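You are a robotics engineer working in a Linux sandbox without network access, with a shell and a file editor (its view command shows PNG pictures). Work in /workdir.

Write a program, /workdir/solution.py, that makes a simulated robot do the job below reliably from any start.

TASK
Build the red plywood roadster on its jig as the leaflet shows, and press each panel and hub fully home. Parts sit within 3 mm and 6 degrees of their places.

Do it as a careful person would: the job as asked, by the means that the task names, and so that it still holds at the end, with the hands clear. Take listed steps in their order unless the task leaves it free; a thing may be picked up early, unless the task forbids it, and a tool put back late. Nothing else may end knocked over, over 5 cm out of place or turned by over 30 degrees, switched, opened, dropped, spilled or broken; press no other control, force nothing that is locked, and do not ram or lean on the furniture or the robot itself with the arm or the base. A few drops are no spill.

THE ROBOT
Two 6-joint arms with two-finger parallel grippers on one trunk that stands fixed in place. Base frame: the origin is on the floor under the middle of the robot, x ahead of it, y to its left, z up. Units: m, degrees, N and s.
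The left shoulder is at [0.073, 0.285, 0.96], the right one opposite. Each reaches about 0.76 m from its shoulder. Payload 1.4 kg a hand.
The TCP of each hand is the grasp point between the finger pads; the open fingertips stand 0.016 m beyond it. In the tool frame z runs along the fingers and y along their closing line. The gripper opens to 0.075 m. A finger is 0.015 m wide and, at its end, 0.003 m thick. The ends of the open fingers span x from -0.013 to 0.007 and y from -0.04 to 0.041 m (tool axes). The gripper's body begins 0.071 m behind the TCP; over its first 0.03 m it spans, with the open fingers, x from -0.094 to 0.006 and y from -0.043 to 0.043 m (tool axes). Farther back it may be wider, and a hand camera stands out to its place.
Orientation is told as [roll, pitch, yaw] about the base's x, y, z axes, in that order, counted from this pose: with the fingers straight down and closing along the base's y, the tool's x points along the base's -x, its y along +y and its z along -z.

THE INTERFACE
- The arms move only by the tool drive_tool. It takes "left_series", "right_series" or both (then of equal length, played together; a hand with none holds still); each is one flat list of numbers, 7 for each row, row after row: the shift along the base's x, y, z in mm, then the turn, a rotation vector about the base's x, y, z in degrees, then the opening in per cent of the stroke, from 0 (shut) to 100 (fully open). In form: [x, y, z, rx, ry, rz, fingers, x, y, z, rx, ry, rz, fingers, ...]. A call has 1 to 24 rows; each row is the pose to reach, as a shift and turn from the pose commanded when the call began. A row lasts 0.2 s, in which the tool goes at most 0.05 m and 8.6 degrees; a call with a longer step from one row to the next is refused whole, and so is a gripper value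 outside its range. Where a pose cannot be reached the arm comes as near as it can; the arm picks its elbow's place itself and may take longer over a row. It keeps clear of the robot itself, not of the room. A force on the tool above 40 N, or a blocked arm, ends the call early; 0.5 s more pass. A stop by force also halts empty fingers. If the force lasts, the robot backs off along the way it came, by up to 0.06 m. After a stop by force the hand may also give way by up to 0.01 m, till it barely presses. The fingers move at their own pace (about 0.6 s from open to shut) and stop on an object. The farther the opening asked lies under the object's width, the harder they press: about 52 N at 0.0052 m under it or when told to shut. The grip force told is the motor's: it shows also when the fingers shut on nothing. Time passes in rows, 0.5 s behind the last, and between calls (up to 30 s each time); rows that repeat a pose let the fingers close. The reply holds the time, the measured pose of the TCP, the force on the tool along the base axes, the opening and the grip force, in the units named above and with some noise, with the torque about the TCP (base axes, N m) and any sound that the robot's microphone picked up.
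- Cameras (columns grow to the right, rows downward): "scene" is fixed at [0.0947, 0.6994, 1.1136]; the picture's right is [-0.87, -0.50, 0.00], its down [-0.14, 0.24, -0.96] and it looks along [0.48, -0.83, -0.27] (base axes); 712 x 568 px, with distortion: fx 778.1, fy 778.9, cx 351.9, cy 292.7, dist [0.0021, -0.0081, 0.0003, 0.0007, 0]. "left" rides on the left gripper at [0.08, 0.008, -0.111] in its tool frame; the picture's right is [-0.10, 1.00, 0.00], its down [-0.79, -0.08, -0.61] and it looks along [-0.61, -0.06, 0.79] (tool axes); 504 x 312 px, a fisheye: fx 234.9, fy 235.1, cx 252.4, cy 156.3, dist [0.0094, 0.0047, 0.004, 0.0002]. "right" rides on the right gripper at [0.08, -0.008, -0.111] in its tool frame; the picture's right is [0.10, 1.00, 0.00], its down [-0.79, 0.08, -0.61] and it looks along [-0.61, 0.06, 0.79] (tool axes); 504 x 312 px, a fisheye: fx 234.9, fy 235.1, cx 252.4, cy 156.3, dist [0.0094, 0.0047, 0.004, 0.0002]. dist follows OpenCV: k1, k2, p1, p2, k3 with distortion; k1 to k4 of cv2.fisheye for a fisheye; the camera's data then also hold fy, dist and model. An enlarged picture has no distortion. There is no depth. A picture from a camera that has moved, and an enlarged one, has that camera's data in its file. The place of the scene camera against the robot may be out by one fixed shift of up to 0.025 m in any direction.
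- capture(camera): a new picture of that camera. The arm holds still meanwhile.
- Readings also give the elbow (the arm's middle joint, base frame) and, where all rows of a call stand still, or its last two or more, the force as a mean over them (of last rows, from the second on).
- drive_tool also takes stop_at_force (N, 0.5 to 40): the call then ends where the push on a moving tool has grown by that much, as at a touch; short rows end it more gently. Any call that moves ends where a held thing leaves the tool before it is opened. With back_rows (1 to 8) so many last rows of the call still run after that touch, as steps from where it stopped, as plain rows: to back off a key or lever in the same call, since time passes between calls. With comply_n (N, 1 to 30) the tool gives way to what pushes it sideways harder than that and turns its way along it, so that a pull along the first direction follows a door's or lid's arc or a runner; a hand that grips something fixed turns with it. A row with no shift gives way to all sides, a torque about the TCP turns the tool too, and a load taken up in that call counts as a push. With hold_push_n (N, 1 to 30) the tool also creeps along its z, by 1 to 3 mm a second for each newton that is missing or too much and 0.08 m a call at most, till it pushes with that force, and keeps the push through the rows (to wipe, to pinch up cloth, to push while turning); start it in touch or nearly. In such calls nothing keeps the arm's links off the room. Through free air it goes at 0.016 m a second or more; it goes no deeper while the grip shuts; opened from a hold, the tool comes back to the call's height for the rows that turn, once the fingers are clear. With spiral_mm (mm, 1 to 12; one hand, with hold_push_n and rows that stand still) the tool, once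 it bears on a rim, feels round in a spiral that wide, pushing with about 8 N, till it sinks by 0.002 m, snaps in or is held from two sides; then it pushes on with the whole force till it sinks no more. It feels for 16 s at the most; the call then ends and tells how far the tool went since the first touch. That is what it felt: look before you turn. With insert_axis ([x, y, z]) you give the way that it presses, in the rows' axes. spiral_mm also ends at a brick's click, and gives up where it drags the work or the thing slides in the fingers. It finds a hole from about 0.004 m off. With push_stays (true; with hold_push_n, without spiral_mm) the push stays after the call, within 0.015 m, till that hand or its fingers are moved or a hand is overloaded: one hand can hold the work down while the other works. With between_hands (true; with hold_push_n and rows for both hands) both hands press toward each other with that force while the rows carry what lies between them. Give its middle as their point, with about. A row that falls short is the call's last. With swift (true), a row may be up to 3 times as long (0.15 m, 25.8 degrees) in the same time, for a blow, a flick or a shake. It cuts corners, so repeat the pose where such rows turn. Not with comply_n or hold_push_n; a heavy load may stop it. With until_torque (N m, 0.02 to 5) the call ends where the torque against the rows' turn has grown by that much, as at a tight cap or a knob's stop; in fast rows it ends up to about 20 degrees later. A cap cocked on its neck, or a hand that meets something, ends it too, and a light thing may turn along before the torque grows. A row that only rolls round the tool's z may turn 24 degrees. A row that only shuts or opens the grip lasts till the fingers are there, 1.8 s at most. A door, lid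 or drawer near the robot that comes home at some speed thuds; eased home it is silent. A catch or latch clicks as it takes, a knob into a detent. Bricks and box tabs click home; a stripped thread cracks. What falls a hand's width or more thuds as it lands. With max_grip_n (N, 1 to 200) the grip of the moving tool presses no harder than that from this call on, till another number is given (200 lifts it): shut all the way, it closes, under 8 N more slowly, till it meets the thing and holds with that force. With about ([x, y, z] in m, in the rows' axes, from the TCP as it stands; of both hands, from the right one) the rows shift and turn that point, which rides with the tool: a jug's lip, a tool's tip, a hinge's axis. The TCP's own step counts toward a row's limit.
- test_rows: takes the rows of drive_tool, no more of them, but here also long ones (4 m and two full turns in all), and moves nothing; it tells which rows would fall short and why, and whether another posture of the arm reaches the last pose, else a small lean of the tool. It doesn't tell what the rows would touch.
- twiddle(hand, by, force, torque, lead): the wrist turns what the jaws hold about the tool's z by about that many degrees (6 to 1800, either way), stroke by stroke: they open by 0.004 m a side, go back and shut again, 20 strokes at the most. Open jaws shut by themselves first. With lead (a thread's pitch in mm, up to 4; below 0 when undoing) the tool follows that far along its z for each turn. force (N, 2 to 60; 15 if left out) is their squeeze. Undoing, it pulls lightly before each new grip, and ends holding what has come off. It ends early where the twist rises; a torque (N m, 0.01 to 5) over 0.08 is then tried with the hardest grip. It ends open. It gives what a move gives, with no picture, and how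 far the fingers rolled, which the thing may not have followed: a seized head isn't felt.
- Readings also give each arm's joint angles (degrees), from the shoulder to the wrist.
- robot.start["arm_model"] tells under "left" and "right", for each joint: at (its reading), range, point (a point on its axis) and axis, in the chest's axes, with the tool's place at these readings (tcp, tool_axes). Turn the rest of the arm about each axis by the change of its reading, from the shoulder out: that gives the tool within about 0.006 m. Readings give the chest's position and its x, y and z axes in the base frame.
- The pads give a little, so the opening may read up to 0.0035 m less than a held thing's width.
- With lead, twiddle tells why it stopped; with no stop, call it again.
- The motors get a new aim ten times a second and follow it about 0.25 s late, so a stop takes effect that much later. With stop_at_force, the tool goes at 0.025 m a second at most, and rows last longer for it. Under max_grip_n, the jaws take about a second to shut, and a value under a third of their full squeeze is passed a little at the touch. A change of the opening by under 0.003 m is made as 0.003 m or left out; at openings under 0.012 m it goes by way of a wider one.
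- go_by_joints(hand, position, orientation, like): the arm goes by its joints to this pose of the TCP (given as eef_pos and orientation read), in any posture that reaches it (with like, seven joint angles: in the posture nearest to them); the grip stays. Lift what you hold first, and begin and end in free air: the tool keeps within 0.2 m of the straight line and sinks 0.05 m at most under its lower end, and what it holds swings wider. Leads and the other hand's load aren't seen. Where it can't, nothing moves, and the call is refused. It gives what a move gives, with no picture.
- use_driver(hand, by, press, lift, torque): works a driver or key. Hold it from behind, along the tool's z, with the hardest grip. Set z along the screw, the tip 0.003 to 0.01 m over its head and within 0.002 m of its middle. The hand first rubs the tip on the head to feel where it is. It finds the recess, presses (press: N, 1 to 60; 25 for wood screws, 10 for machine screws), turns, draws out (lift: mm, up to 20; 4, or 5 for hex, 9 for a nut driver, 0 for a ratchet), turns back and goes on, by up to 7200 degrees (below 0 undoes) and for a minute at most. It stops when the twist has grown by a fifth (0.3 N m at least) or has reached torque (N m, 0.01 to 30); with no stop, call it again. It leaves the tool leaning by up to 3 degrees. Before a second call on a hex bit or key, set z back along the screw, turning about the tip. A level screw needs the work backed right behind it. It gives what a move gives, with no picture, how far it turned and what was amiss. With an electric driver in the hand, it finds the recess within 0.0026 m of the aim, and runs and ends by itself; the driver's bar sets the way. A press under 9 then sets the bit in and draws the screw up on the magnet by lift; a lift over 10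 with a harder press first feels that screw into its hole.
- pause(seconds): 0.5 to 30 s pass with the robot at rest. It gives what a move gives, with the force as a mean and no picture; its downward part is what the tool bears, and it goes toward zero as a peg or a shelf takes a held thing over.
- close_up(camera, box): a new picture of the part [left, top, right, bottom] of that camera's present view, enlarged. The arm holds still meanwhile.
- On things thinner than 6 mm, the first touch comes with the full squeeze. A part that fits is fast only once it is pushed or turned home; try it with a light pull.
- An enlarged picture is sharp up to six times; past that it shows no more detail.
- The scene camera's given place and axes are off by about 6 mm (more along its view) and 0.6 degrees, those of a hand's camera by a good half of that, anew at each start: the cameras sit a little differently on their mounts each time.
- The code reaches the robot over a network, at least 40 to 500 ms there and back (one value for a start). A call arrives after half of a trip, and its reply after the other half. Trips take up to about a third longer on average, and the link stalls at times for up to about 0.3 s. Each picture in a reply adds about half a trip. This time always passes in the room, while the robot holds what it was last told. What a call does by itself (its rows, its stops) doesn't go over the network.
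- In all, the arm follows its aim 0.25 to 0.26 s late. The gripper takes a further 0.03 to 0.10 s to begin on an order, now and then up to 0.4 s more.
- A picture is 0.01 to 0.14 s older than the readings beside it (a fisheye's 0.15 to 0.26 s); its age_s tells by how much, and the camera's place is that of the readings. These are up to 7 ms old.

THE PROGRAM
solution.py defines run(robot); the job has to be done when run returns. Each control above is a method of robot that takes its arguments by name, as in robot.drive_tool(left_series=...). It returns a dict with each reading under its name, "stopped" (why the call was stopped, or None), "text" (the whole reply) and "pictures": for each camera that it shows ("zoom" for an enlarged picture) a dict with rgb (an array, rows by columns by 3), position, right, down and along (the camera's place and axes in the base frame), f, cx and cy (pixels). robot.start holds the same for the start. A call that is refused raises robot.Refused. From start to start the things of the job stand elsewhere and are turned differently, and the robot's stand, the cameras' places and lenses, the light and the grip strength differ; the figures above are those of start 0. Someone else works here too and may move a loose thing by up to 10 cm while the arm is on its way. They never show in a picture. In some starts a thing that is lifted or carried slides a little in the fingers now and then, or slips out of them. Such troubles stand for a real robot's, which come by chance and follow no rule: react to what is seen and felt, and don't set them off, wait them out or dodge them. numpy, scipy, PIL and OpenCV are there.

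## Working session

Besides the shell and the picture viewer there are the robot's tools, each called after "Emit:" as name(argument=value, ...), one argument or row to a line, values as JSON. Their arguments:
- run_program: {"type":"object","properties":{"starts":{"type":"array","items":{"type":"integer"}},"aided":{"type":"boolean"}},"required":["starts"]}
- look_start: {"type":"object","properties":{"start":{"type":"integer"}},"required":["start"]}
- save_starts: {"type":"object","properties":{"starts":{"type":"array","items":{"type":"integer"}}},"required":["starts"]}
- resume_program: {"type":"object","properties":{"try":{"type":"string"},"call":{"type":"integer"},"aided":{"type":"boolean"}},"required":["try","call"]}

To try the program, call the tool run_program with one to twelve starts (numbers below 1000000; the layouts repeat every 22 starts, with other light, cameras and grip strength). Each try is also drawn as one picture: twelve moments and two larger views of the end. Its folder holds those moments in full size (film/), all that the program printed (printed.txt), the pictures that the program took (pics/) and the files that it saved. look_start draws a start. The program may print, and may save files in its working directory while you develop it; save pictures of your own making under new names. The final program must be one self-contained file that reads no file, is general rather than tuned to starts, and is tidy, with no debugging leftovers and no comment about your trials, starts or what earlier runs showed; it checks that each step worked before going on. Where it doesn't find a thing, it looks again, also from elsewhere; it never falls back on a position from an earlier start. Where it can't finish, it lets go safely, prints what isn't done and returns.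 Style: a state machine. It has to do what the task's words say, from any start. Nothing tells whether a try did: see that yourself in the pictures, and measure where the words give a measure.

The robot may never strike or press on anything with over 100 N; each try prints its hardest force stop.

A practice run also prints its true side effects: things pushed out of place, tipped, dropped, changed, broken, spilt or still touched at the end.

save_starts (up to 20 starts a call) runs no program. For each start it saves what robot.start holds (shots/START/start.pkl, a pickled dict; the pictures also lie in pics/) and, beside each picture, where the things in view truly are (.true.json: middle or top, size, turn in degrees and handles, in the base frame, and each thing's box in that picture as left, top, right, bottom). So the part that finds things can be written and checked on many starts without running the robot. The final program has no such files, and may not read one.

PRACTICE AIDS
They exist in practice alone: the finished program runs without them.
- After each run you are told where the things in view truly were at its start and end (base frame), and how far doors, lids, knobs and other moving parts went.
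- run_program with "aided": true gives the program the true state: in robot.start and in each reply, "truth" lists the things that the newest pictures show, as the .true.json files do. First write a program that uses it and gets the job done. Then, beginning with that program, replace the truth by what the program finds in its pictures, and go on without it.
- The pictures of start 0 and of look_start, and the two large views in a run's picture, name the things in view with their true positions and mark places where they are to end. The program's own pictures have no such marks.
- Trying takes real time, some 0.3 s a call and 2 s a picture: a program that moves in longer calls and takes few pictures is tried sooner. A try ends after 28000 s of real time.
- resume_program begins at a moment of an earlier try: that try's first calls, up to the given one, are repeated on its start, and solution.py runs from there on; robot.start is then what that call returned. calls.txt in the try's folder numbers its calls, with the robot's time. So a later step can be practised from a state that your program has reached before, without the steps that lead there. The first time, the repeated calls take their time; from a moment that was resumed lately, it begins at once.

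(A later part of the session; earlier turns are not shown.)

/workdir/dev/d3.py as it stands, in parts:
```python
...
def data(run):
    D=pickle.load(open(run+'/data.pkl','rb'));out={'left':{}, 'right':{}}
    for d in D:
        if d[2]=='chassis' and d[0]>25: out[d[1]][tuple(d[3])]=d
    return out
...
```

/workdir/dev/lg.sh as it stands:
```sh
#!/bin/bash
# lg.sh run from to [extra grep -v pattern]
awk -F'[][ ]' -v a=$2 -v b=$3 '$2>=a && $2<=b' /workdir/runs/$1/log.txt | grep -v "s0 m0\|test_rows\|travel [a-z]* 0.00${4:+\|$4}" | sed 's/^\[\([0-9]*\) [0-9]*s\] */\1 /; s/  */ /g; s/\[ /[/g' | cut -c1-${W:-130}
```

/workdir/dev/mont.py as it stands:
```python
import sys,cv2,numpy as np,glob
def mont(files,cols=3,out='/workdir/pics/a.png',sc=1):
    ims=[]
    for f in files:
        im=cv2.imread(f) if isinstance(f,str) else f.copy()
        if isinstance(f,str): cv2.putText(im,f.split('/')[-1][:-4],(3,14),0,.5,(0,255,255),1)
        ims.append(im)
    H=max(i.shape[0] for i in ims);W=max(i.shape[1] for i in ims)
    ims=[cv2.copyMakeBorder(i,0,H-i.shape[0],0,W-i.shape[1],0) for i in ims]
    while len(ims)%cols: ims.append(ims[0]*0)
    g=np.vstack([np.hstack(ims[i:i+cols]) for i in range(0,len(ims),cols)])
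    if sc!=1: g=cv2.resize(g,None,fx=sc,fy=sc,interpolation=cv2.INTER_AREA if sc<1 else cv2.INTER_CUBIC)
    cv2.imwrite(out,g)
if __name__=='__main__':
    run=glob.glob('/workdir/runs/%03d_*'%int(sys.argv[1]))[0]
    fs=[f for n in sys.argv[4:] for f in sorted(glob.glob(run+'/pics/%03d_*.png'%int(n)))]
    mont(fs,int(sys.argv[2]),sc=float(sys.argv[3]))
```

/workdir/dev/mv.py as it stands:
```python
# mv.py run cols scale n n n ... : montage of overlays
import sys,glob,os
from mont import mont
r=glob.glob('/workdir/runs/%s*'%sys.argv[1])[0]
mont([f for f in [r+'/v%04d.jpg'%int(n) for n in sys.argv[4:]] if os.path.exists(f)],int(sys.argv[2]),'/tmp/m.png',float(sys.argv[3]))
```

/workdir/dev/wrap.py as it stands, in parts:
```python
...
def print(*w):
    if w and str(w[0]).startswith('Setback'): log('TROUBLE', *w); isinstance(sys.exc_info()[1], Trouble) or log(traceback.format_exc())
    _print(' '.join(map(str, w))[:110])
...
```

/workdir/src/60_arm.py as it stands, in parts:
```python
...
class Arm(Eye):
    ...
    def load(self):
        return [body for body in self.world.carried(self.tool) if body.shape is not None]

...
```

```bash
cd /workdir; W=150 dev/lg.sh 037_start22 922 975 "servo" | head -50; cd dev; python3 mv.py 037_start22 4 0.7 943 944 945 946 947 949 950
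```

```text
922 see wheel rack S q0.49 s187 m41 [0.3 -0.1 0.1 0. 0. 0.1]
922 see wheel rack Z q0.63 s51 m2 [-0.3 -1.1 -0.2 -0.1 0.2 0.1]
922 see hub S q0.90 s59 m1 [0.2 -0.5 -0.1 1.2 -0.1 0.3]
922 see hub Z q0.68 s38 m2 [-0.2 0. 0.5 -0. 0.1 -0.2]
922 spun [0. 0. 0. 50. -0. 0.] [0.04 -0.75 0.11 1.21 -0.1 0.13]
922 STATE choose rear left hub t=1181
922 == rear left hub 7.60 ['right', 'right']
922 STATE pick rear left hub t=1181
930 see wheel rack F q0.96 s257 m1 [-1.2 0.4 -0.3 -0. 0.2 0.1]
930 see wheel rack S q0.89 s189 m2 [0. -0. 0. 0. 0. 0.]
930 see wheel rack Z q0.93 s63 m2 [-0.1 0.2 0.2 -0.1 0.1 -0. ]
930 see hub F q0.92 s24 m0 [-0. -0. -0. -0. 0. -0.]
930 see hub S q0.89 s60 m0 [-0. 0. 0. 0.1 -0. 0. ]
930 see hub Z q0.94 s63 m0 [0. -0. 0. 0. 0.1 0. ]
934 see wheel rack S q0.90 s176 m1 [0. -0. 0. 0. 0. 0.]
934 see wheel rack Z q0.90 s64 m0 [-0.3 -0.2 -0.3 0. 0.1 0. ]
934 see hub S q0.89 s52 m0 [-0. 0. 0. 0. 0. 0.]
934 see hub Z q0.90 s64 m0 [0. -0. -0. 0. 0. 0.]
936 == width 24.40 26 [0.01 0.05 0.89 0.11 0.05 -0.04]
938 STATE carry rear left hub t=1207
940 see hub S q0.90 s74 m1 [-1. 0.2 0.2 2.3 0.1 0.1]
940 see hub Z q0.99 s73 m1 [-0.6 -0. 0.2 0. 0.2 -0.2]
940 held off plan by [0.81 -1.08 -0.05 -0.1 2.29 0.2 ]
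940 ['right', 'right'] 4.48
940 STATE offer rear left hub t=1207
947 see chassis F q0.75 s427 m2 [1.5 -0.8 0.5 0. -0.3 -0.1]
947 see chassis S q0.80 s1697 m1 [-0. 0.1 -0. -0. 0. 0.2]
947 see chassis Z q0.80 s221 m5 [-0.2 0.1 -0. -0.2 0.1 -0.1]
947 see hub F q0.84 s50 m0 [0.2 -0. -0.2 -0.1 0. -0.1]
947 see hub S q0.53 s116 m4 [-0. 0.2 -0.4 0. 0.2 -0.3]
947 see hub Z q0.88 s104 m3 [0. 0.1 0.1 -0. 0.1 0.3]
950 see chassis S q0.78 s1816 m0 [0. 0. 0.1 0.1 -0. -0. ]
950 TROUBLE Setback in offer: the rear left hub is out of sight
950 STATE recover rear left hub t=1221
951 STATE carry rear left hub t=1224
953 see hub S q0.52 s120 m0 [0.9 -1.2 -0.3 -0.2 -0.1 -0.2]
953 see hub Z q0.85 s108 m2 [-0.8 0.7 0.6 0.3 0.1 0.3]
953 held off plan by [0.1 0. -0.02 0.04 0.3 0.04]
953 ['right', 'right'] 4.50
953 STATE offer rear left hub t=1224
958 see chassis F q0.74 s487 m0 [0.4 -0. -0.3 0. -0.2 0. ]
958 see chassis S q0.79 s1737 m0 [0. 0. 0. 0. 0. 0.]
958 see chassis Z q0.82 s284 m4 [-0.1 0.1 0.2 -0.3 0.1 -0.1]
958 see hub F q0.76 s50 m0 [0.2 0. -0.1 0.1 0.1 0.1]
958 see hub S q0.54 s116 m2 [-0. 0.1 -0.2 -0.2 0. -0.4]
958 see hub Z q0.82 s105 m1 [0. 0.1 0. 0. 0. 0.2]
961 see chassis S q0.78 s1811 m0 [0. -0.1 -0. 0.1 -0. -0. ]
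961 TROUBLE Setback in offer: the rear left hub is out of sight
961 STATE recover rear left hub t=1232
962 STATE carry rear left hub t=1236
```

View /tmp/m.png

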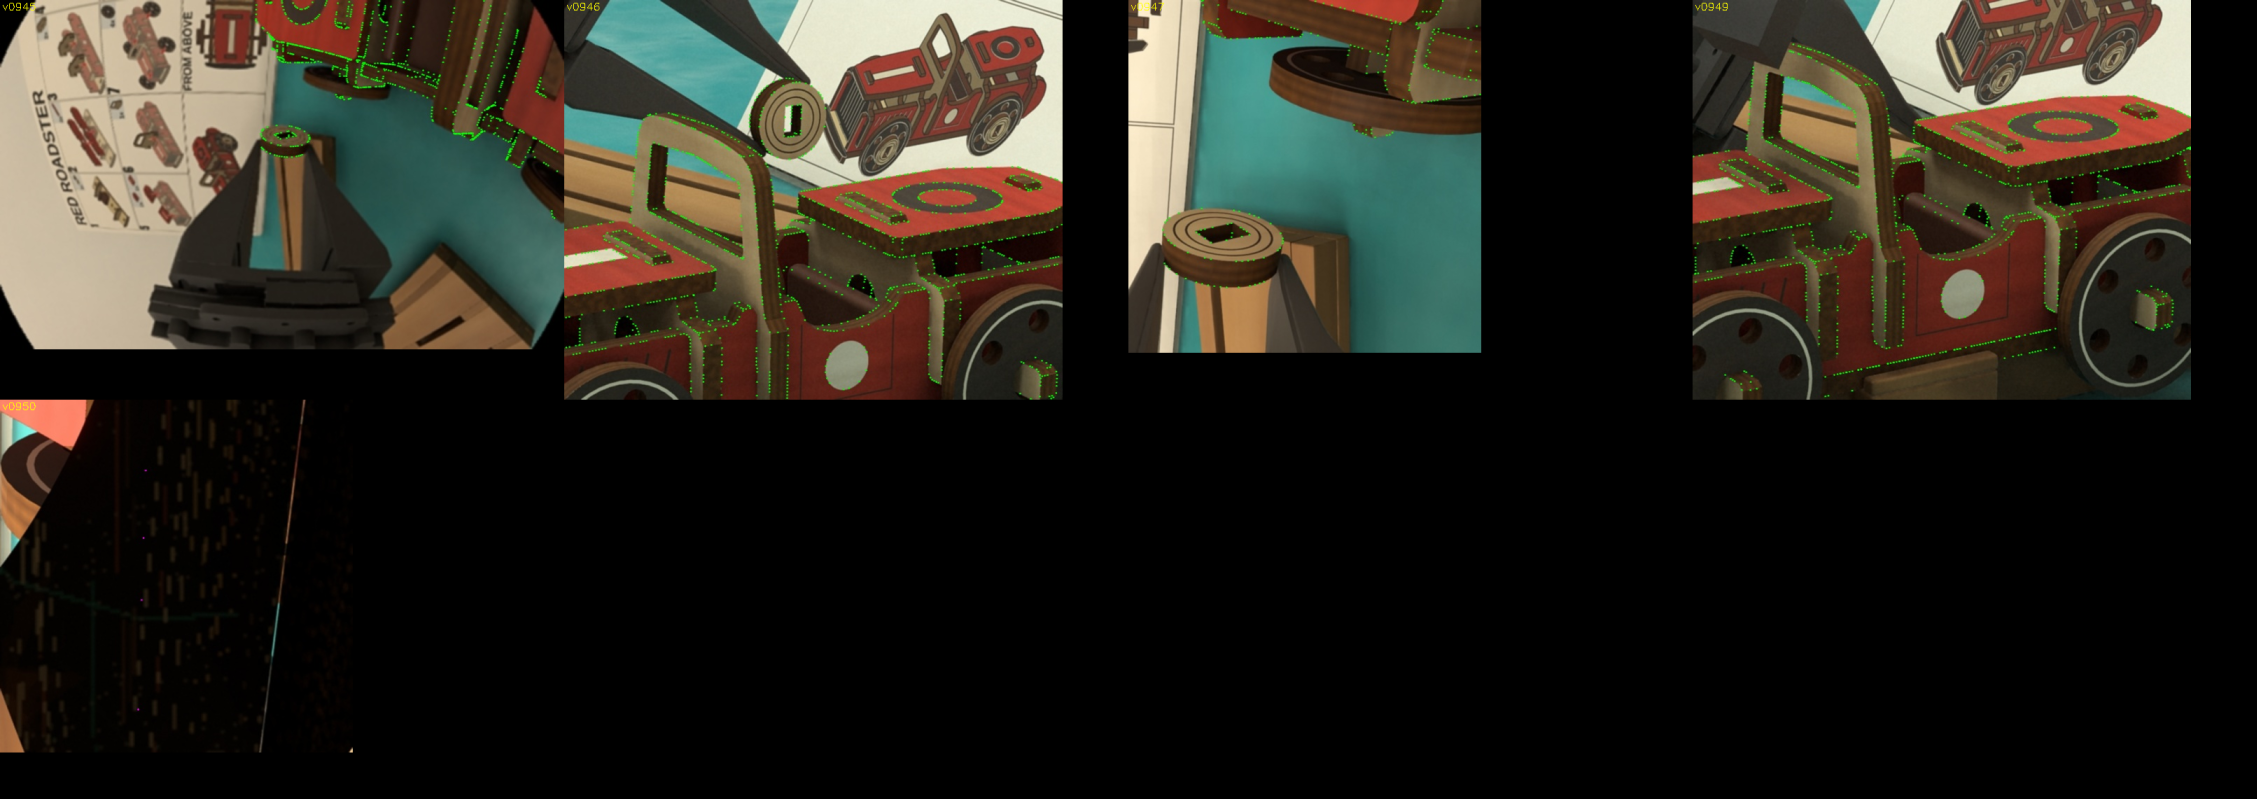

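```bash
cd /workdir; W=130 dev/lg.sh 037_start19 1053 1262 "see" | head -90
```

```text
1053 spun [0. 0. -0. 50. -0. 0.] [0.06 -1.09 0.72 -5.34 -0.26 -0.11]
1053 STATE choose rear left hub t=1316
1053 == rear left hub 7.30 ['right', 'right']
1053 STATE pick rear left hub t=1316
1062 servo r [0.5 1. 1.6 0. -0.4 0.1] -> [0.5 1. 1.6 0. -0.4 0.1] n 0
1068 servo r [0.3 1.4 -4. -0.9 0. 0.2] -> [0.4 0.4 -0.7 -0.1 0.6 0.1] n 3
1069 == width 24.20 26 [-0.4 -0.28 0.91 0.05 -0.49 -0.14]
1071 STATE carry rear left hub t=1343
1073 held off plan by [-2.37 0.5 3.22 -3.44 -16.06 1.79]
1073 ['right', 'left', 'left'] 19.72
1073 STATE hand_over rear left hub t=1343
1089 servo l [0.3 3.2 -2.7 0.5 0.1 0.4] -> [2.7 2.6 0.3 -0.3 -0.3 0.4] n 2
1098 servo l [2.8 -0.4 -2.7 0.3 0.1 0.1] -> [-0.5 -0.4 -0.3 -0.4 0. -0.6] n 6
1099 == width 24.50 26 [0.35 0.23 0.07 0.3 0.08 0.71]
1104 STATE carry rear left hub t=1391
1106 held off plan by [0.12 -0.44 -0.04 -0.04 0.03 -1.08]
1106 ['left', 'left'] 5.45
1106 STATE offer rear left hub t=1391
1120 servo l [-0.6 -0.6 -2. 0.2 0.1 0.2] -> [0.9 -1.1 4.2 -0.3 -0.6 0.1] n 5
1127 servo l [2.2 1.3 4.9 -0.4 -0.5 0.1] -> [1. 2.5 -0.8 -0.1 -0.2 0.6] n 5
1133 servo l [0.5 2.2 -1.2 -0.1 -0.1 0.6] -> [-0.1 0.4 -0.2 -0.4 -0.4 0.2] n 4
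1133 STATE insert rear left hub t=1422
1136 gate 8.50 [1.3 8.6 0.5 1.2 -0.4 2.5] [1.94 0.07 -0.48]
1137 swept -1.00 0.50 [-1.6 7.1 0.9 0.8 -0. 1.4] [-0.52 0.76 -0.01]
1140 gate 8.50 [-0.7 8. 1. 1.2 -0.4 4.5] [-2.56 4.63 1.2 ]
1141 swept 1.00 0.38 [0.4 8.1 0.8 1. 0. 5.5] [-4.84 6.29 2.09]
1144 gate 8.50 [-1. 8. 1.1 0.7 0.2 5.5] [-3.78 6.25 2.69]
1145 swept 1.00 0.57 [0.1 8.5 1.3 1. 0.1 6. ] [-6.25 7.84 4. ]
1148 gate 8.50 [-0.8 8. 1. -0.1 0.3 5.1] [-5.72 8.17 3.71]
1149 swept 1.00 0.87 [0.2 9. 1.4 0.1 0.2 5.5] [-6.47 7.29 3.69]
1152 gate 8.50 [-0.7 8. 0.9 -0.8 0.2 4.2] [-5.75 8.1 4.04]
1153 swept 1.00 1.21 [0.6 8.8 1.3 -0.3 -0. 4.5] [-7.43 8.05 3.67]
1156 gate 8.50 [-0.5 8. 0.7 -1.4 0.3 3.2] [-5.51 7.31 3.38]
1157 swept 1.00 1.54 [1.1 8.8 0.8 -0.8 -0.2 3.4] [-8.31 7.83 3.74]
1160 gate 8.50 [-0.4 7.9 0.4 -1.8 -0.2 1.6] [-3.8 6.23 3.23]
1161 swept 1.00 1.82 [1.3 9.1 0.7 -1.6 -0.3 2.5] [-7.9 7.82 3.9 ]
1164 gate 8.50 [-0.4 7.9 0.2 -2.3 -0.2 0.8] [-6.18 7.51 3.74]
1165 swept 1.00 2.12 [1.4 9. 0.7 -2. -0.3 1.8] [-9.92 8.97 4.77]
1166 TROUBLE Setback in insert: the rear left hub does not go in
1166 STATE recover rear left hub t=1474
1168 STATE carry rear left hub t=1479
1170 held off plan by [-1.89 -1.89 0.44 7.86 -5.18 9.72]
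1170 ['left', 'left'] 5.16
1170 STATE offer rear left hub t=1479
1182 servo l [-2.7 -1.3 -2.6 0.2 -0.8 -0.3] -> [0.7 -0.1 -0. 0.1 -0. -0.6] n 3
1189 servo l [1.5 1.2 0.2 -0.1 -0.6 -0.8] -> [0.5 0.7 1. -0. -0.1 -0. ] n 5
1192 servo l [0.4 0.1 1.4 -0.3 -0.7 -0. ] -> [0.1 -0. -0.1 -0.1 -0.2 -0.1] n 1
1192 STATE insert rear left hub t=1502
1195 gate 8.50 [-0.5 6.1 0.3 0.7 -0.4 2.8] [-4.86 4.7 2.06]
1199 gate end [-1.1 4.2 0.5 1.3 0.1 1.9] [-7.17 9.1 4.26]
1199 STATE press rear left hub t=1509
1201 == push 14 False [-1.3 4.7 -0.7 1.4 0.5 2.2] 24.50
1203 == push 20 False [-0.8 4.6 -1.8 1.7 1.1 2.3] 24.50
1205 !! drive_tool stopped in row 10 (left hand): the arm was blocked; the commanded pose is now the measured one ['stopped in row
1205 == push 26 False [-1. 3.3 -0.5 1.7 1.5 2.1] 24.50
1208 !! drive_tool stopped in row 9 (left hand): the arm was blocked; the commanded pose is now the measured one ['stopped in row 
1208 == push 32 False [-1.8 3.1 -0.3 1.2 1.2 2.2] 24.50
1208 STATE let_go rear left hub t=1522
1216 STATE check rear left hub t=1533
1219 == final rear left hub False False [-0. 7.2 0. 0. 0. 0. ]
1219 STATE search rear left hub t=1533
1235 confirm 0.08 [877.09 40.44 753.28] [-0.83 -0.55 0.1 ]
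1235 confirm 0.09 [878.32 41.54 753.47] [-0.51 -0.58 -0.64]
1235 confirm 0.09 [862.88 54.24 752.78] [0.78 0.53 -0.33]
1235 confirm 0.10 [872.22 32.59 753.6 ] [-0.5 0.54 0.68]
1235 confirm 0.08 [860.98 45.29 753.53] [0.59 -0.55 0.59]
1235 confirm 0.08 [846.28 65.23 753.45] [0.55 0.55 0.63]
1235 confirm 0.10 [849.09 64.29 756.11] [-0.73 -0.54 -0.42]
1235 confirm 0.09 [860.9 25.75 753.5 ] [-0.54 0.55 0.64]
1238 confirm 0.29 [629.31 -45. 774.02] [-0. 0. 1.]
1241 confirm 0.33 [629.08 -50.67 774.01] [-0. 0. 1.]
1253 confirm 0.12 [961.18 137.93 753.98] [-0.82 -0.46 0.34]
1253 confirm 0.11 [958.11 128.21 754.05] [0.88 0.45 -0.18]
1253 confirm 0.10 [924.67 141.69 754.06] [-0.36 -0.48 0.8 ]
1253 confirm 0.06 [948.19 102.26 754.02] [-0.86 0.47 0.22]
1256 confirm 0.14 [905.84 198.11 753.92] [-0.57 0.47 0.67]
1256 confirm 0.13 [901.54 188.17 754.36] [-0.73 0.46 -0.5 ]
1256 confirm 0.17 [900.63 177.59 754.6 ] [0.56 0.47 0.69]
1259 confirm 0.28 [629.31 -45. 774.02] [-0. 0. 1.]
1262 confirm 0.37 [629.08 -50.67 774.01] [-0. 0. 1.]
```

```bash
cd /workdir; W=130 dev/lg.sh 037_start1 622 700 "xxx" | head -60; cd dev; python3 mv.py 037_start1 4 0.7 628 629 630 631 632 633 634 635 636
```

```text
622 see chassis F q0.80 s544 m0 [-0.5 0.3 -0.4 -0.1 0.1 -0.1]
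622 see chassis S q0.84 s1897 m0 [-0. 0. 0.1 -0. 0. 0. ]
622 see chassis Z q0.86 s1509 m2 [-0.3 0.1 0.3 0. -0.1 0. ]
622 see engine cover F q0.89 s112 m0 [0. -0. 0. -0. 0. -0.]
622 see engine cover S q0.89 s512 m0 [-0. 0. 0. -0. -0. 0.]
622 see engine cover Z q0.90 s378 m0 [0. 0. 0. 0. -0. 0.]
622 == final engine cover True True [0. 0. 0.1 -0. -0. -0. ]
622 STATE choose engine cover t=958
622 == windscreen 3.00 ['left', 'left']
622 STATE pick windscreen t=958
631 see panel rack F q0.87 s218 m1 [-0.1 0.5 -0.5 0.1 -0.3 0.1]
631 see panel rack S q0.82 s521 m1 [-0. -0.6 0. 0. 0. -0.2]
631 see panel rack Z q0.73 s461 m8 [-0.5 0. 0.1 -0.1 0.3 -0. ]
631 see windscreen F q0.83 s155 m0 [0.1 -0.1 -0.1 0.1 0.2 0.1]
631 see windscreen S q0.82 s517 m1 [-0.2 0.1 0.1 0. -0.1 -0.1]
631 see windscreen Z q0.73 s458 m1 [-0.1 0.1 -0. -0.1 0. -0. ]
632 servo l [-1.2 1. -1. 0.1 0.3 -0.1] -> [-1.2 1. -1. 0.1 0.3 -0.1] n 0
635 see panel rack S q0.77 s369 m1 [-0.1 0.1 -0. -0. -0. 0. ]
635 see panel rack Z q0.78 s375 m0 [-0.1 -0.2 -0.2 -0. -0. -0.1]
635 see windscreen S q0.76 s372 m1 [-0. 0. -0. -0. -0. 0.]
635 see windscreen Z q0.77 s382 m0 [0. -0. 0. 0. 0. -0.]
643 servo l [-0.5 0.5 -5.2 -0. 0.2 -0.1] -> [-0.1 0. -1.9 0.1 0.3 0.1] n 8
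644 == width 0.00 67.50 [14.18 6.31 20.68 1.1 -4.02 0.68]
644 TROUBLE Setback in pick: the fingers missed the windscreen
644 STATE recover windscreen t=999
647 STATE survey windscreen t=1007
651 see jig F q0.67 s68 m1 [-2.5 0.2 -1.3 -0. 0.2 0.1]
651 see wheel rack F q0.72 s216 m1 [-0.4 -0.7 -0.2 0.1 0. -0. ]
651 see cover stand F q0.79 s22 m2 [-2.5 -3.6 -0.2 0. 0. -1.6]
651 see deck stand F q0.91 s10 m0 BAD [-0.5 -1.3 -0.1 0. 0. -0.1]
651 see side rack F q0.93 s36 m2 [-1.3 -2.9 -0.9 -0.1 0.1 -0.6]
655 see jig F q0.78 s103 m1 [-0.9 0.2 -1.5 0.1 0.1 -0.1]
655 see wheel rack F q0.85 s145 m1 [0.8 -0.2 0.5 -0.1 0. 0.1]
655 see cover stand F q0.78 s20 m6 [2. 2.3 -0.5 0. 0.1 1. ]
655 see deck stand F q0.80 s17 m1 [-3.3 4.6 -0.3 0. 0.1 0.2]
655 see side rack F q0.97 s66 m2 [1.3 1.6 0.2 0. -0. 0.5]
656 discover panel rack 0.13 172 [443.35 305.57]
660 see jig F q0.60 s60 m0 [-0.7 -0.4 -0.6 -0.1 0. 0.1]
660 see wheel rack F q0.75 s213 m0 [0.2 -0.4 0.3 -0. -0. 0.1]
660 see cover stand F q0.66 s20 m1 [-0.3 -0.1 -0.4 0. 0.1 0. ]
660 see deck stand F q0.71 s21 m11 [2.3 -5.6 -0.5 0. 0.1 -1.1]
660 see side rack F q0.94 s36 m1 [-0.5 0.3 -0.4 -0. 0.1 0. ]
664 see jig F q0.71 s124 m1 [1.3 0.5 -0.6 0.1 -0.1 0.1]
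664 see wheel rack F q0.78 s70 m1 [-0.1 0. 0.8 -0.1 0. -0. ]
664 see cover stand F q0.68 s16 m1 [0.2 0.5 -0.5 0. 0.1 -0. ]
664 see deck stand F q0.76 s16 m3 [0.2 0.7 -1. 0.1 0.1 -0.1]
664 see side rack F q0.98 s100 m1 [0.4 -0.5 0.2 0. -0.1 -0. ]
668 see jig F q0.67 s110 m1 [-1.1 -0.7 -1.3 -0.1 0.2 0. ]
668 see wheel rack F q0.77 s241 m0 [0.3 0.4 -0.2 -0. -0. 0. ]
668 see cover stand F q0.76 s23 m0 [-0.1 -0.1 -0.2 -0. 0.1 0.3]
668 see deck stand F q0.90 s25 m3 [-0.1 -1.3 -0. -0. 0. 0.7]
668 see side rack F q0.86 s46 m0 [-0.3 0.2 -0. 0. 0.1 0. ]
672 see jig F q0.69 s136 m1 [-0.4 -0.8 -0.6 -0.1 0. -0.1]
672 see wheel rack F q0.83 s164 m0 [0.4 -0.2 -0.1 -0. -0. 0.1]
672 see cover stand F q0.80 s19 m2 [0. 0.5 -0.6 0.1 0.1 0.3]
672 see deck stand F q0.78 s17 m1 [-0.1 0.3 -0.6 0.1 0.1 0.1]
672 see side rack F q0.90 s109 m1 [0.4 -0.4 -0.4 -0. -0. -0. ]
676 see jig F q0.73 s69 m1 [-2.3 1.3 1.2 0.1 0.1 0.2]
676 see wheel rack F q0.76 s217 m0 [-0.2 -0.3 -0.1 0. -0. 0. ]
676 see cover stand F q0.59 s18 m1 [-0.2 -0. -0.6 0. 0.1 0. ]
```

View /tmp/m.png

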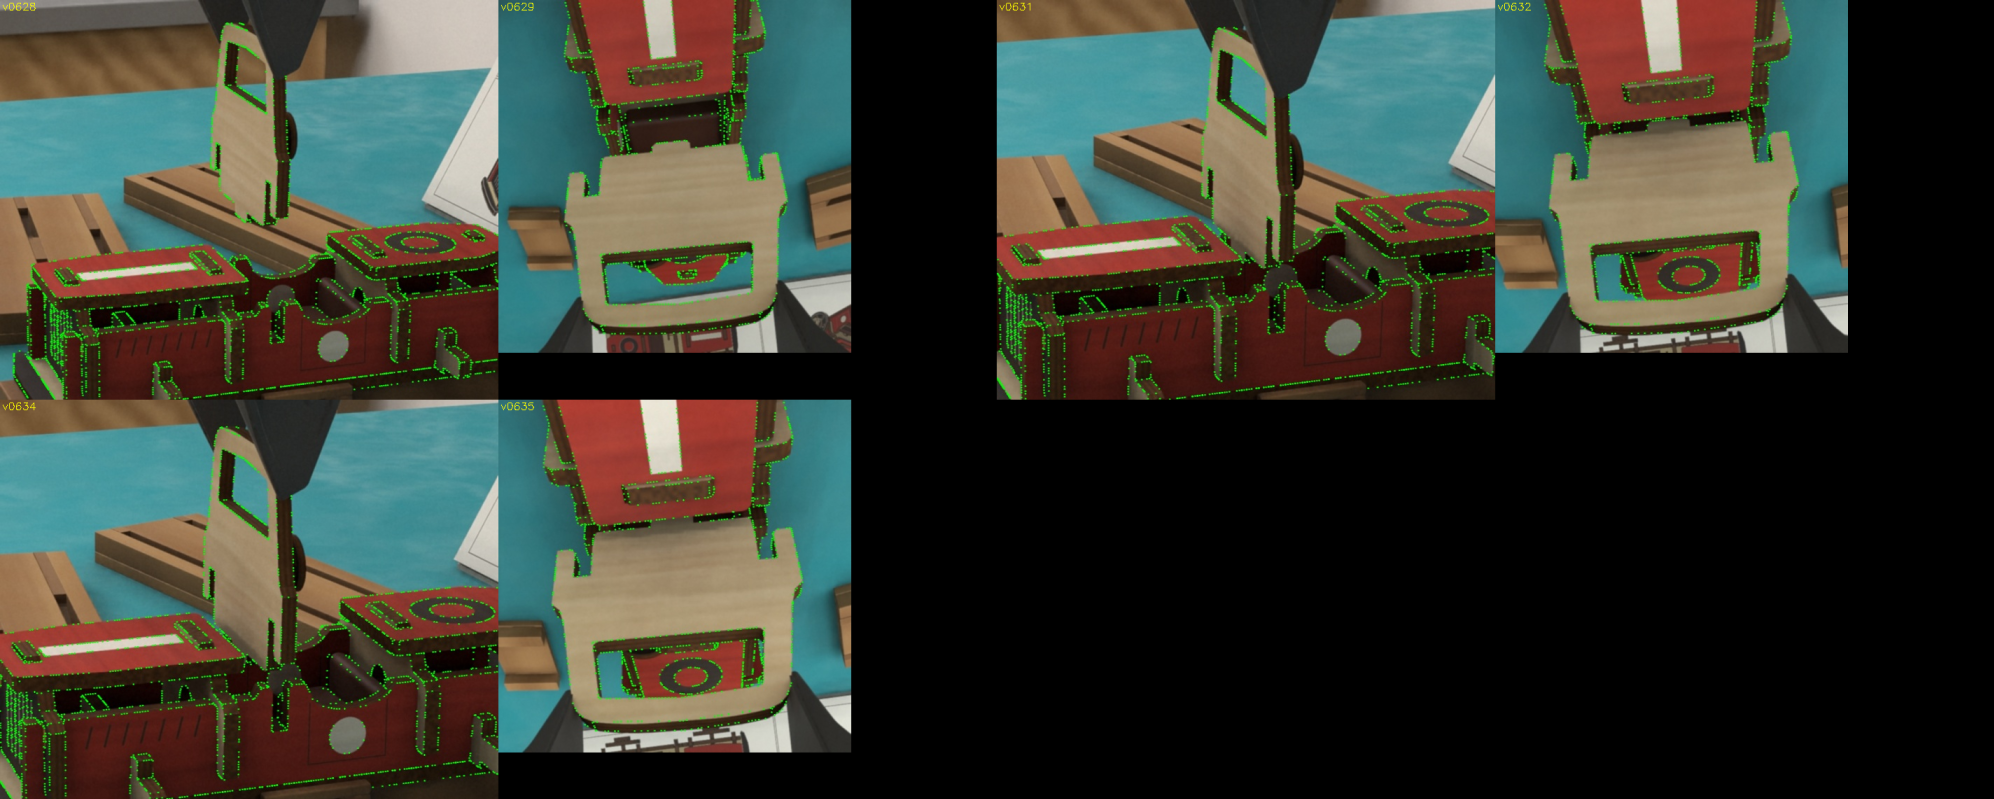

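```bash
cd /workdir/dev; cat mv.py; sed -i "s#glob.glob(f'/workdir/runs/{sys.argv\[1\]}\*#glob.glob(f'/workdir/runs/{sys.argv[1]}#" mv.py; cat > a7.py <<'E'
from lib import *
D=pickle.load(open('/workdir/runs/%s/data.pkl'%sys.argv[1],'rb'))
for d in D:
    if isinstance(d[2],str) and d[2]=='send' and (int(sys.argv[2])<=d[0]<=int(sys.argv[3])):
        n,name,_,q0,aims,q1,f=d
        k=np.abs(aims-q0).max(1).argmax()
        print(n,len(aims),'q0',q0.round(1),'aim-q0',(aims[k]-q0).round(1),'last',(aims[-1]-q0).round(1),'dq',(q1-q0).round(1),f.round(0))
E
python3 a7.py 037_start1 631 647 | sed 's/  */ /g'
```

```text
# mv.py run cols scale n n n ... : montage of overlays
import sys,glob,os
from mont import mont
r=glob.glob('/workdir/runs/%s*'%sys.argv[1])[0]
mont([f for f in [r+'/v%04d.jpg'%int(n) for n in sys.argv[4:]] if os.path.exists(f)],int(sys.argv[2]),'/tmp/m.png',float(sys.argv[3]))
632 9 q0 [-2. 25.1 96.8 37.9 90.9 3.9] aim-q0 [-0.1 3.1 3.9 -6.6 -0. -0.1] last [-0.1 1.6 2.8 -5. -0. -0.1] dq [ 0. 1.5 3. -5.1 0. 0. ] [-2. 0. -0.]
633 11 q0 [-2. 26.6 99.8 32.8 90.9 3.9] aim-q0 [-0.1 3. 2.9 -4.8 -0. -0.1] last [-0.1 1.5 1.7 -3.3 -0. -0.1] dq [ 0. 1.5 1.9 -3.3 0. 0. ] [-1. 0. -1.]
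636 4 q0 [ -2. 28.1 101.7 29.5 90.9 3.9] aim-q0 [-0.1 2.6 -0.3 -2.1 1.2 -1.2] last [-0.1 0.6 -0.3 -0.3 0.1 -0.2] dq [ 0. 0.9 0. -0.6 0.2 -0.2] [ 0. -0. -0.]
637 4 q0 [ -2. 29. 101.7 28.9 91.1 3.7] aim-q0 [-0.1 -2.6 -0.3 2.9 -1.2 -0.1] last [-0.1 -0.4 -0.3 0.5 -0.1 -0.1] dq [ 0. -0.4 0. 1.2 -0.2 0. ] [0. 0. 0.]
638 4 q0 [ -2. 28.6 101.7 30.1 90.9 3.7] aim-q0 [-0.1 2. -0.3 -2.7 -0. 1.1] last [-0.1 0.1 -0.3 -0.8 -0. 0. ] dq [-0.1 0.7 0. -0.5 0. 0. ] [ 2. -0. -1.]
639 4 q0 [ -2.1 29.3 101.7 29.6 90.9 3.7] aim-q0 [-0.1 -2.8 -0.3 -2.1 1.1 -0.1] last [-0.1 -0.6 -0.3 -0.3 0. -0.1] dq [ 0. -0.8 0. -0.7 0. 0. ] [ 0. -0. -0.]
640 4 q0 [ -2.1 28.5 101.7 28.9 90.9 3.7] aim-q0 [-0.1 -0.2 2. -1.8 -1.1 -1. ] last [-0.1 -0.2 0.3 -0.2 -0.1 -0.1] dq [ 0. 0. 0.7 0. -0.1 0. ] [-3. -0. -0.]
641 4 q0 [ -2.1 28.5 102.4 28.9 90.8 3.7] aim-q0 [-0.1 -0.2 -0.3 -2.3 -0. -0.1] last [-0.1 -0.2 -0.3 -0.5 -0. -0.1] dq [ 0. 0. 0. -0.7 0. 0. ] [ 0. 0. -1.]
642 4 q0 [ -2.1 28.5 102.4 28.2 90.8 3.7] aim-q0 [-0.1 -2.2 -0.3 2.3 -1.1 -0.1] last [-0.1 -0.2 -0.3 0.3 -0.1 -0.1] dq [ 0. -0.4 0. 0.3 -0.1 0. ] [-1. -2. 0.]
643 4 q0 [ -2.1 28.1 102.4 28.5 90.7 3.7] aim-q0 [-0.1 1.8 -0.3 2. -0. -1.2] last [-0.1 0.1 -0.3 0.1 -0. -0.2] dq [ 0. 0. -0.1 0.2 0. -0.2] [-1. 0. -1.]
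644 4 q0 [ -2.1 28.1 102.3 28.7 90.7 3.5] aim-q0 [-0.1 0.1 -0.2 -0.1 -0. 0. ] last [-0.1 0.1 -0.2 -0.1 -0. 0. ] dq [-0.3 -1.7 -1.2 -0.8 1.2 0.1] [-1. 1. 4.]
645 4 q0 [ -2.4 26.4 101.1 27.9 91.9 3.6] aim-q0 [ 0.2 1.8 1. 0.7 -1.2 -0.1] last [ 0.2 1.8 1. 0.7 -1.2 -0.1] dq [ 0. 0.4 0.2 -0.2 -0.4 0. ] [0. 0. 2.]
646 10 q0 [ -2.4 26.8 101.3 27.7 91.5 3.6] aim-q0 [-0.1 -3.3 -3.9 5.6 -0. -0.1] last [-0.1 -1.8 -2.7 4.1 -0. -0.1] dq [-0.2 -1.4 -2.3 4.1 0.1 0. ] [ 0. -0. -1.]
647 10 q0 [-2.6 25.4 99. 31.8 91.6 3.6] aim-q0 [-0.1 -3.4 -5. 6.8 -0. -0.1] last [-0.1 -1.9 -3.8 5.2 -0. -0.1] dq [-0.1 -1.7 -3.3 5.1 0. -0.1] [-1. -1. 0.]
```

```bash
cd /workdir/dev; sed -i "s#'/workdir/runs/%s\*'#'/workdir/runs/%s'#" mv.py; python3 mv.py 037_start1 4 0.8 630 631 634 635 655 656; ls ../runs/037_start1/film
```

```text
00_0s.png
01_52s.png
02_99s.png
03_163s.png
04_259s.png
05_395s.png
06_553s.png
07_720s.png
08_891s.png
09_1099s.png
10_1357s.png
11_1639s.png
```

View /tmp/m.png

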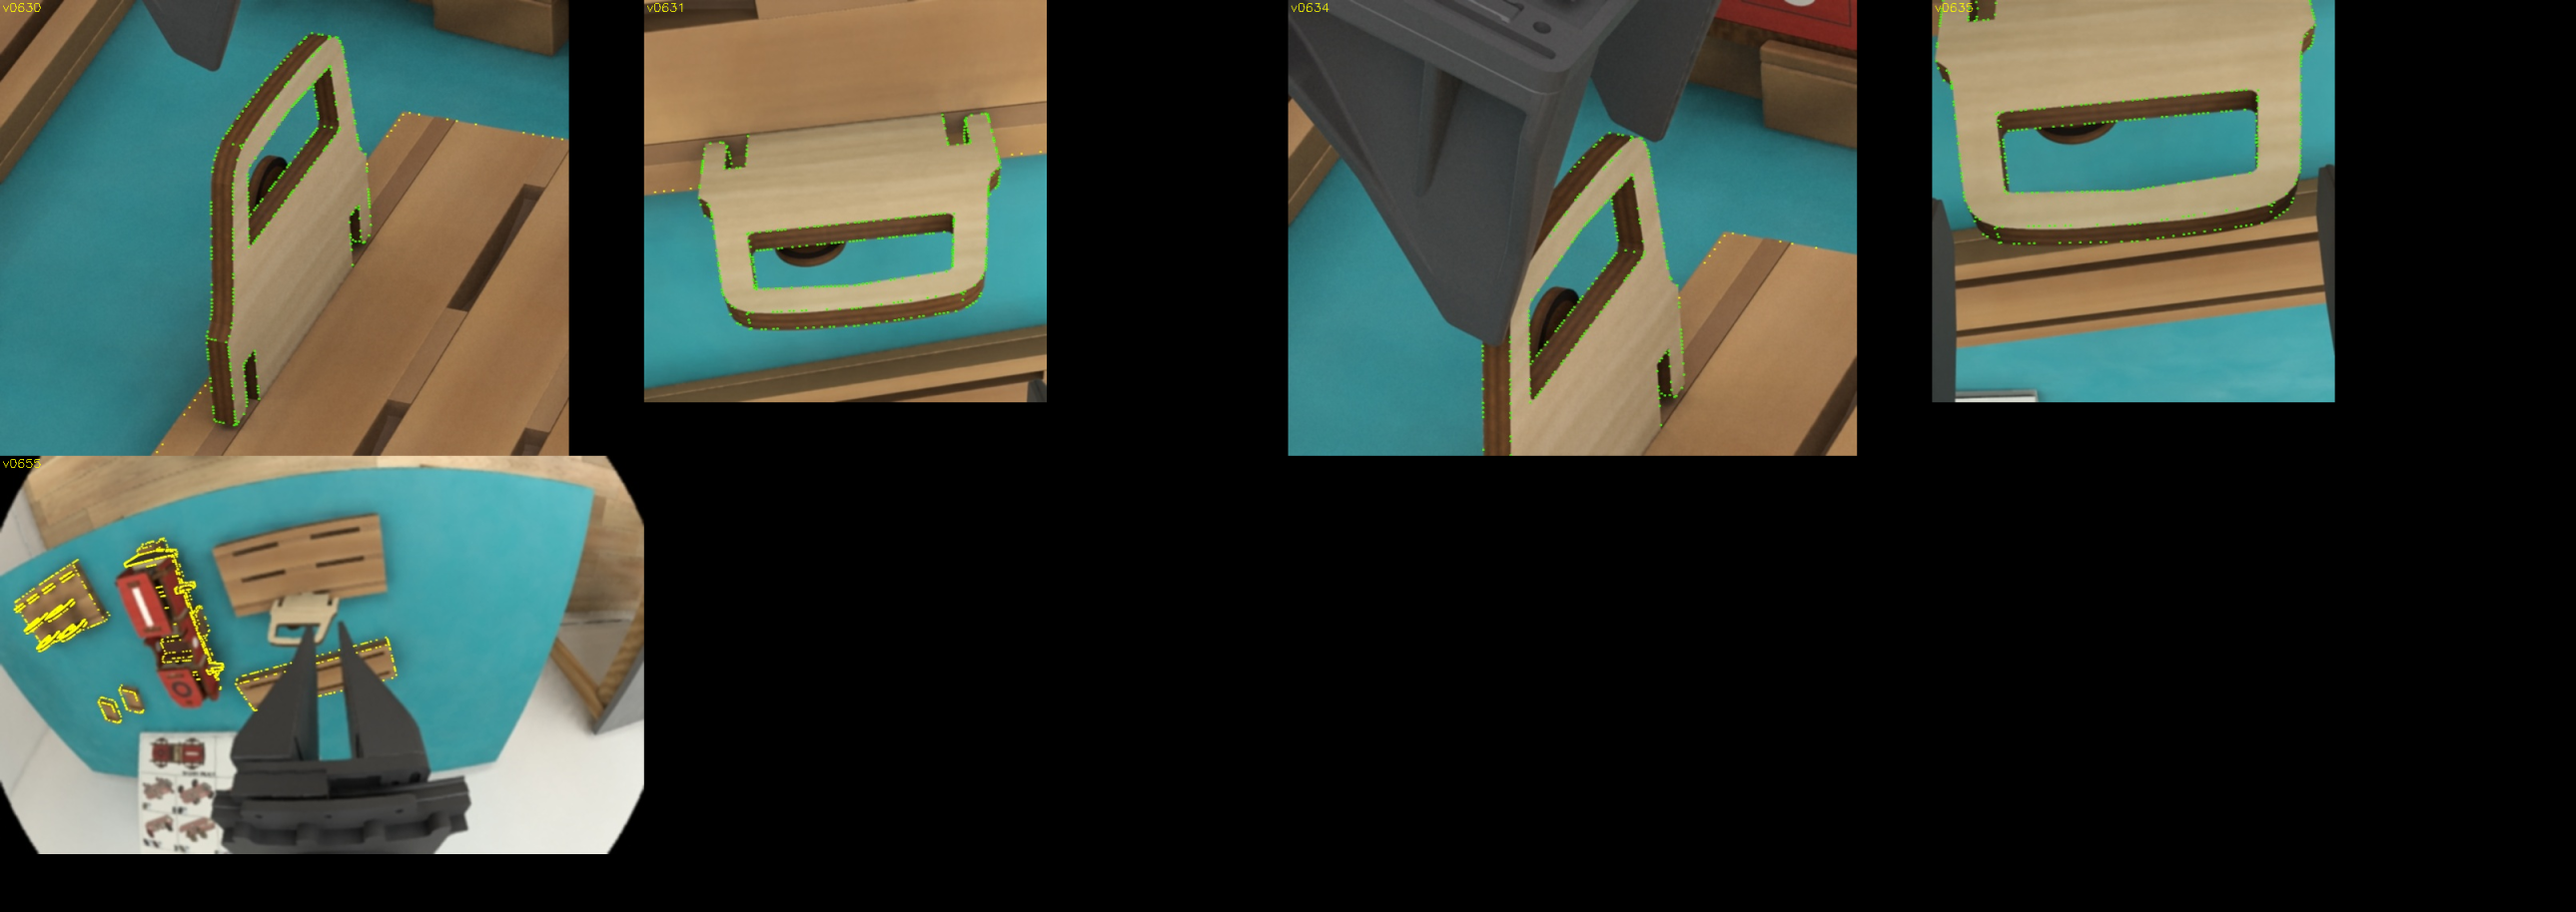

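```bash
cd /workdir/dev; python3 mv.py 037_start19 4 0.95 1129 1136 1140 1164 1191 1195 1199 1212;  W=130 ./lg.sh 037_start19 1186 1219 "servo" | grep see
```

```text
1191 see chassis S q0.81 s1578 m0 [0. 0. -0. 0. 0. -0.]
1191 see chassis Z q0.82 s71 m1 [-0.8 -0.6 0.7 -0.3 -0.1 -0.1]
1191 see hub Z q0.69 s99 m1 [-0.1 0. 0.1 -0. 0.6 0. ]
1195 see chassis S q0.81 s1550 m1 [0.1 -0.1 -0. 0. -0. -0.1]
1195 see chassis Z q0.00 s0 m4 BAD [0. 0. 0. 0. 0. 0.]
1199 see chassis S q0.81 s1552 m0 [0. 0. 0. -0.1 -0. -0.1]
1199 see chassis Z q0.07 s50 m3 BAD [0.1 -0.9 -0.9 0.5 0.1 -0.4]
1213 see chassis S q0.81 s1580 m1 [0.1 0.2 -0. 0. 0. -1. ]
1213 see chassis Z q0.56 s25 m1 [0.6 -0.3 0.6 -0. 0.1 -0.2]
1219 see chassis F q0.77 s382 m1 [-0.6 -0.2 0.8 -0. 0.1 -0.3]
1219 see chassis S q0.82 s1706 m0 [0.1 0.1 -0. -0. 0. -0.1]
1219 see chassis Z q0.80 s201 m3 [-0.2 0.1 0.1 -0. 0. -0. ]
1219 see hub F q0.28 s12 m9 BAD [-0. -5.3 -0.2 4.2 -0.1 5.8]
1219 see hub Z q0.09 s26 m9 BAD [0.1 -5.2 0.2 4.4 0.4 4.8]
1219 see hub Z q0.07 s37 m4 BAD [0. -4.6 -0.2 7. -0.5 2.8]
1219 see hub F q0.10 s10 m6 BAD [0.1 -6.3 -0.7 3.8 -0. 2.5]
```

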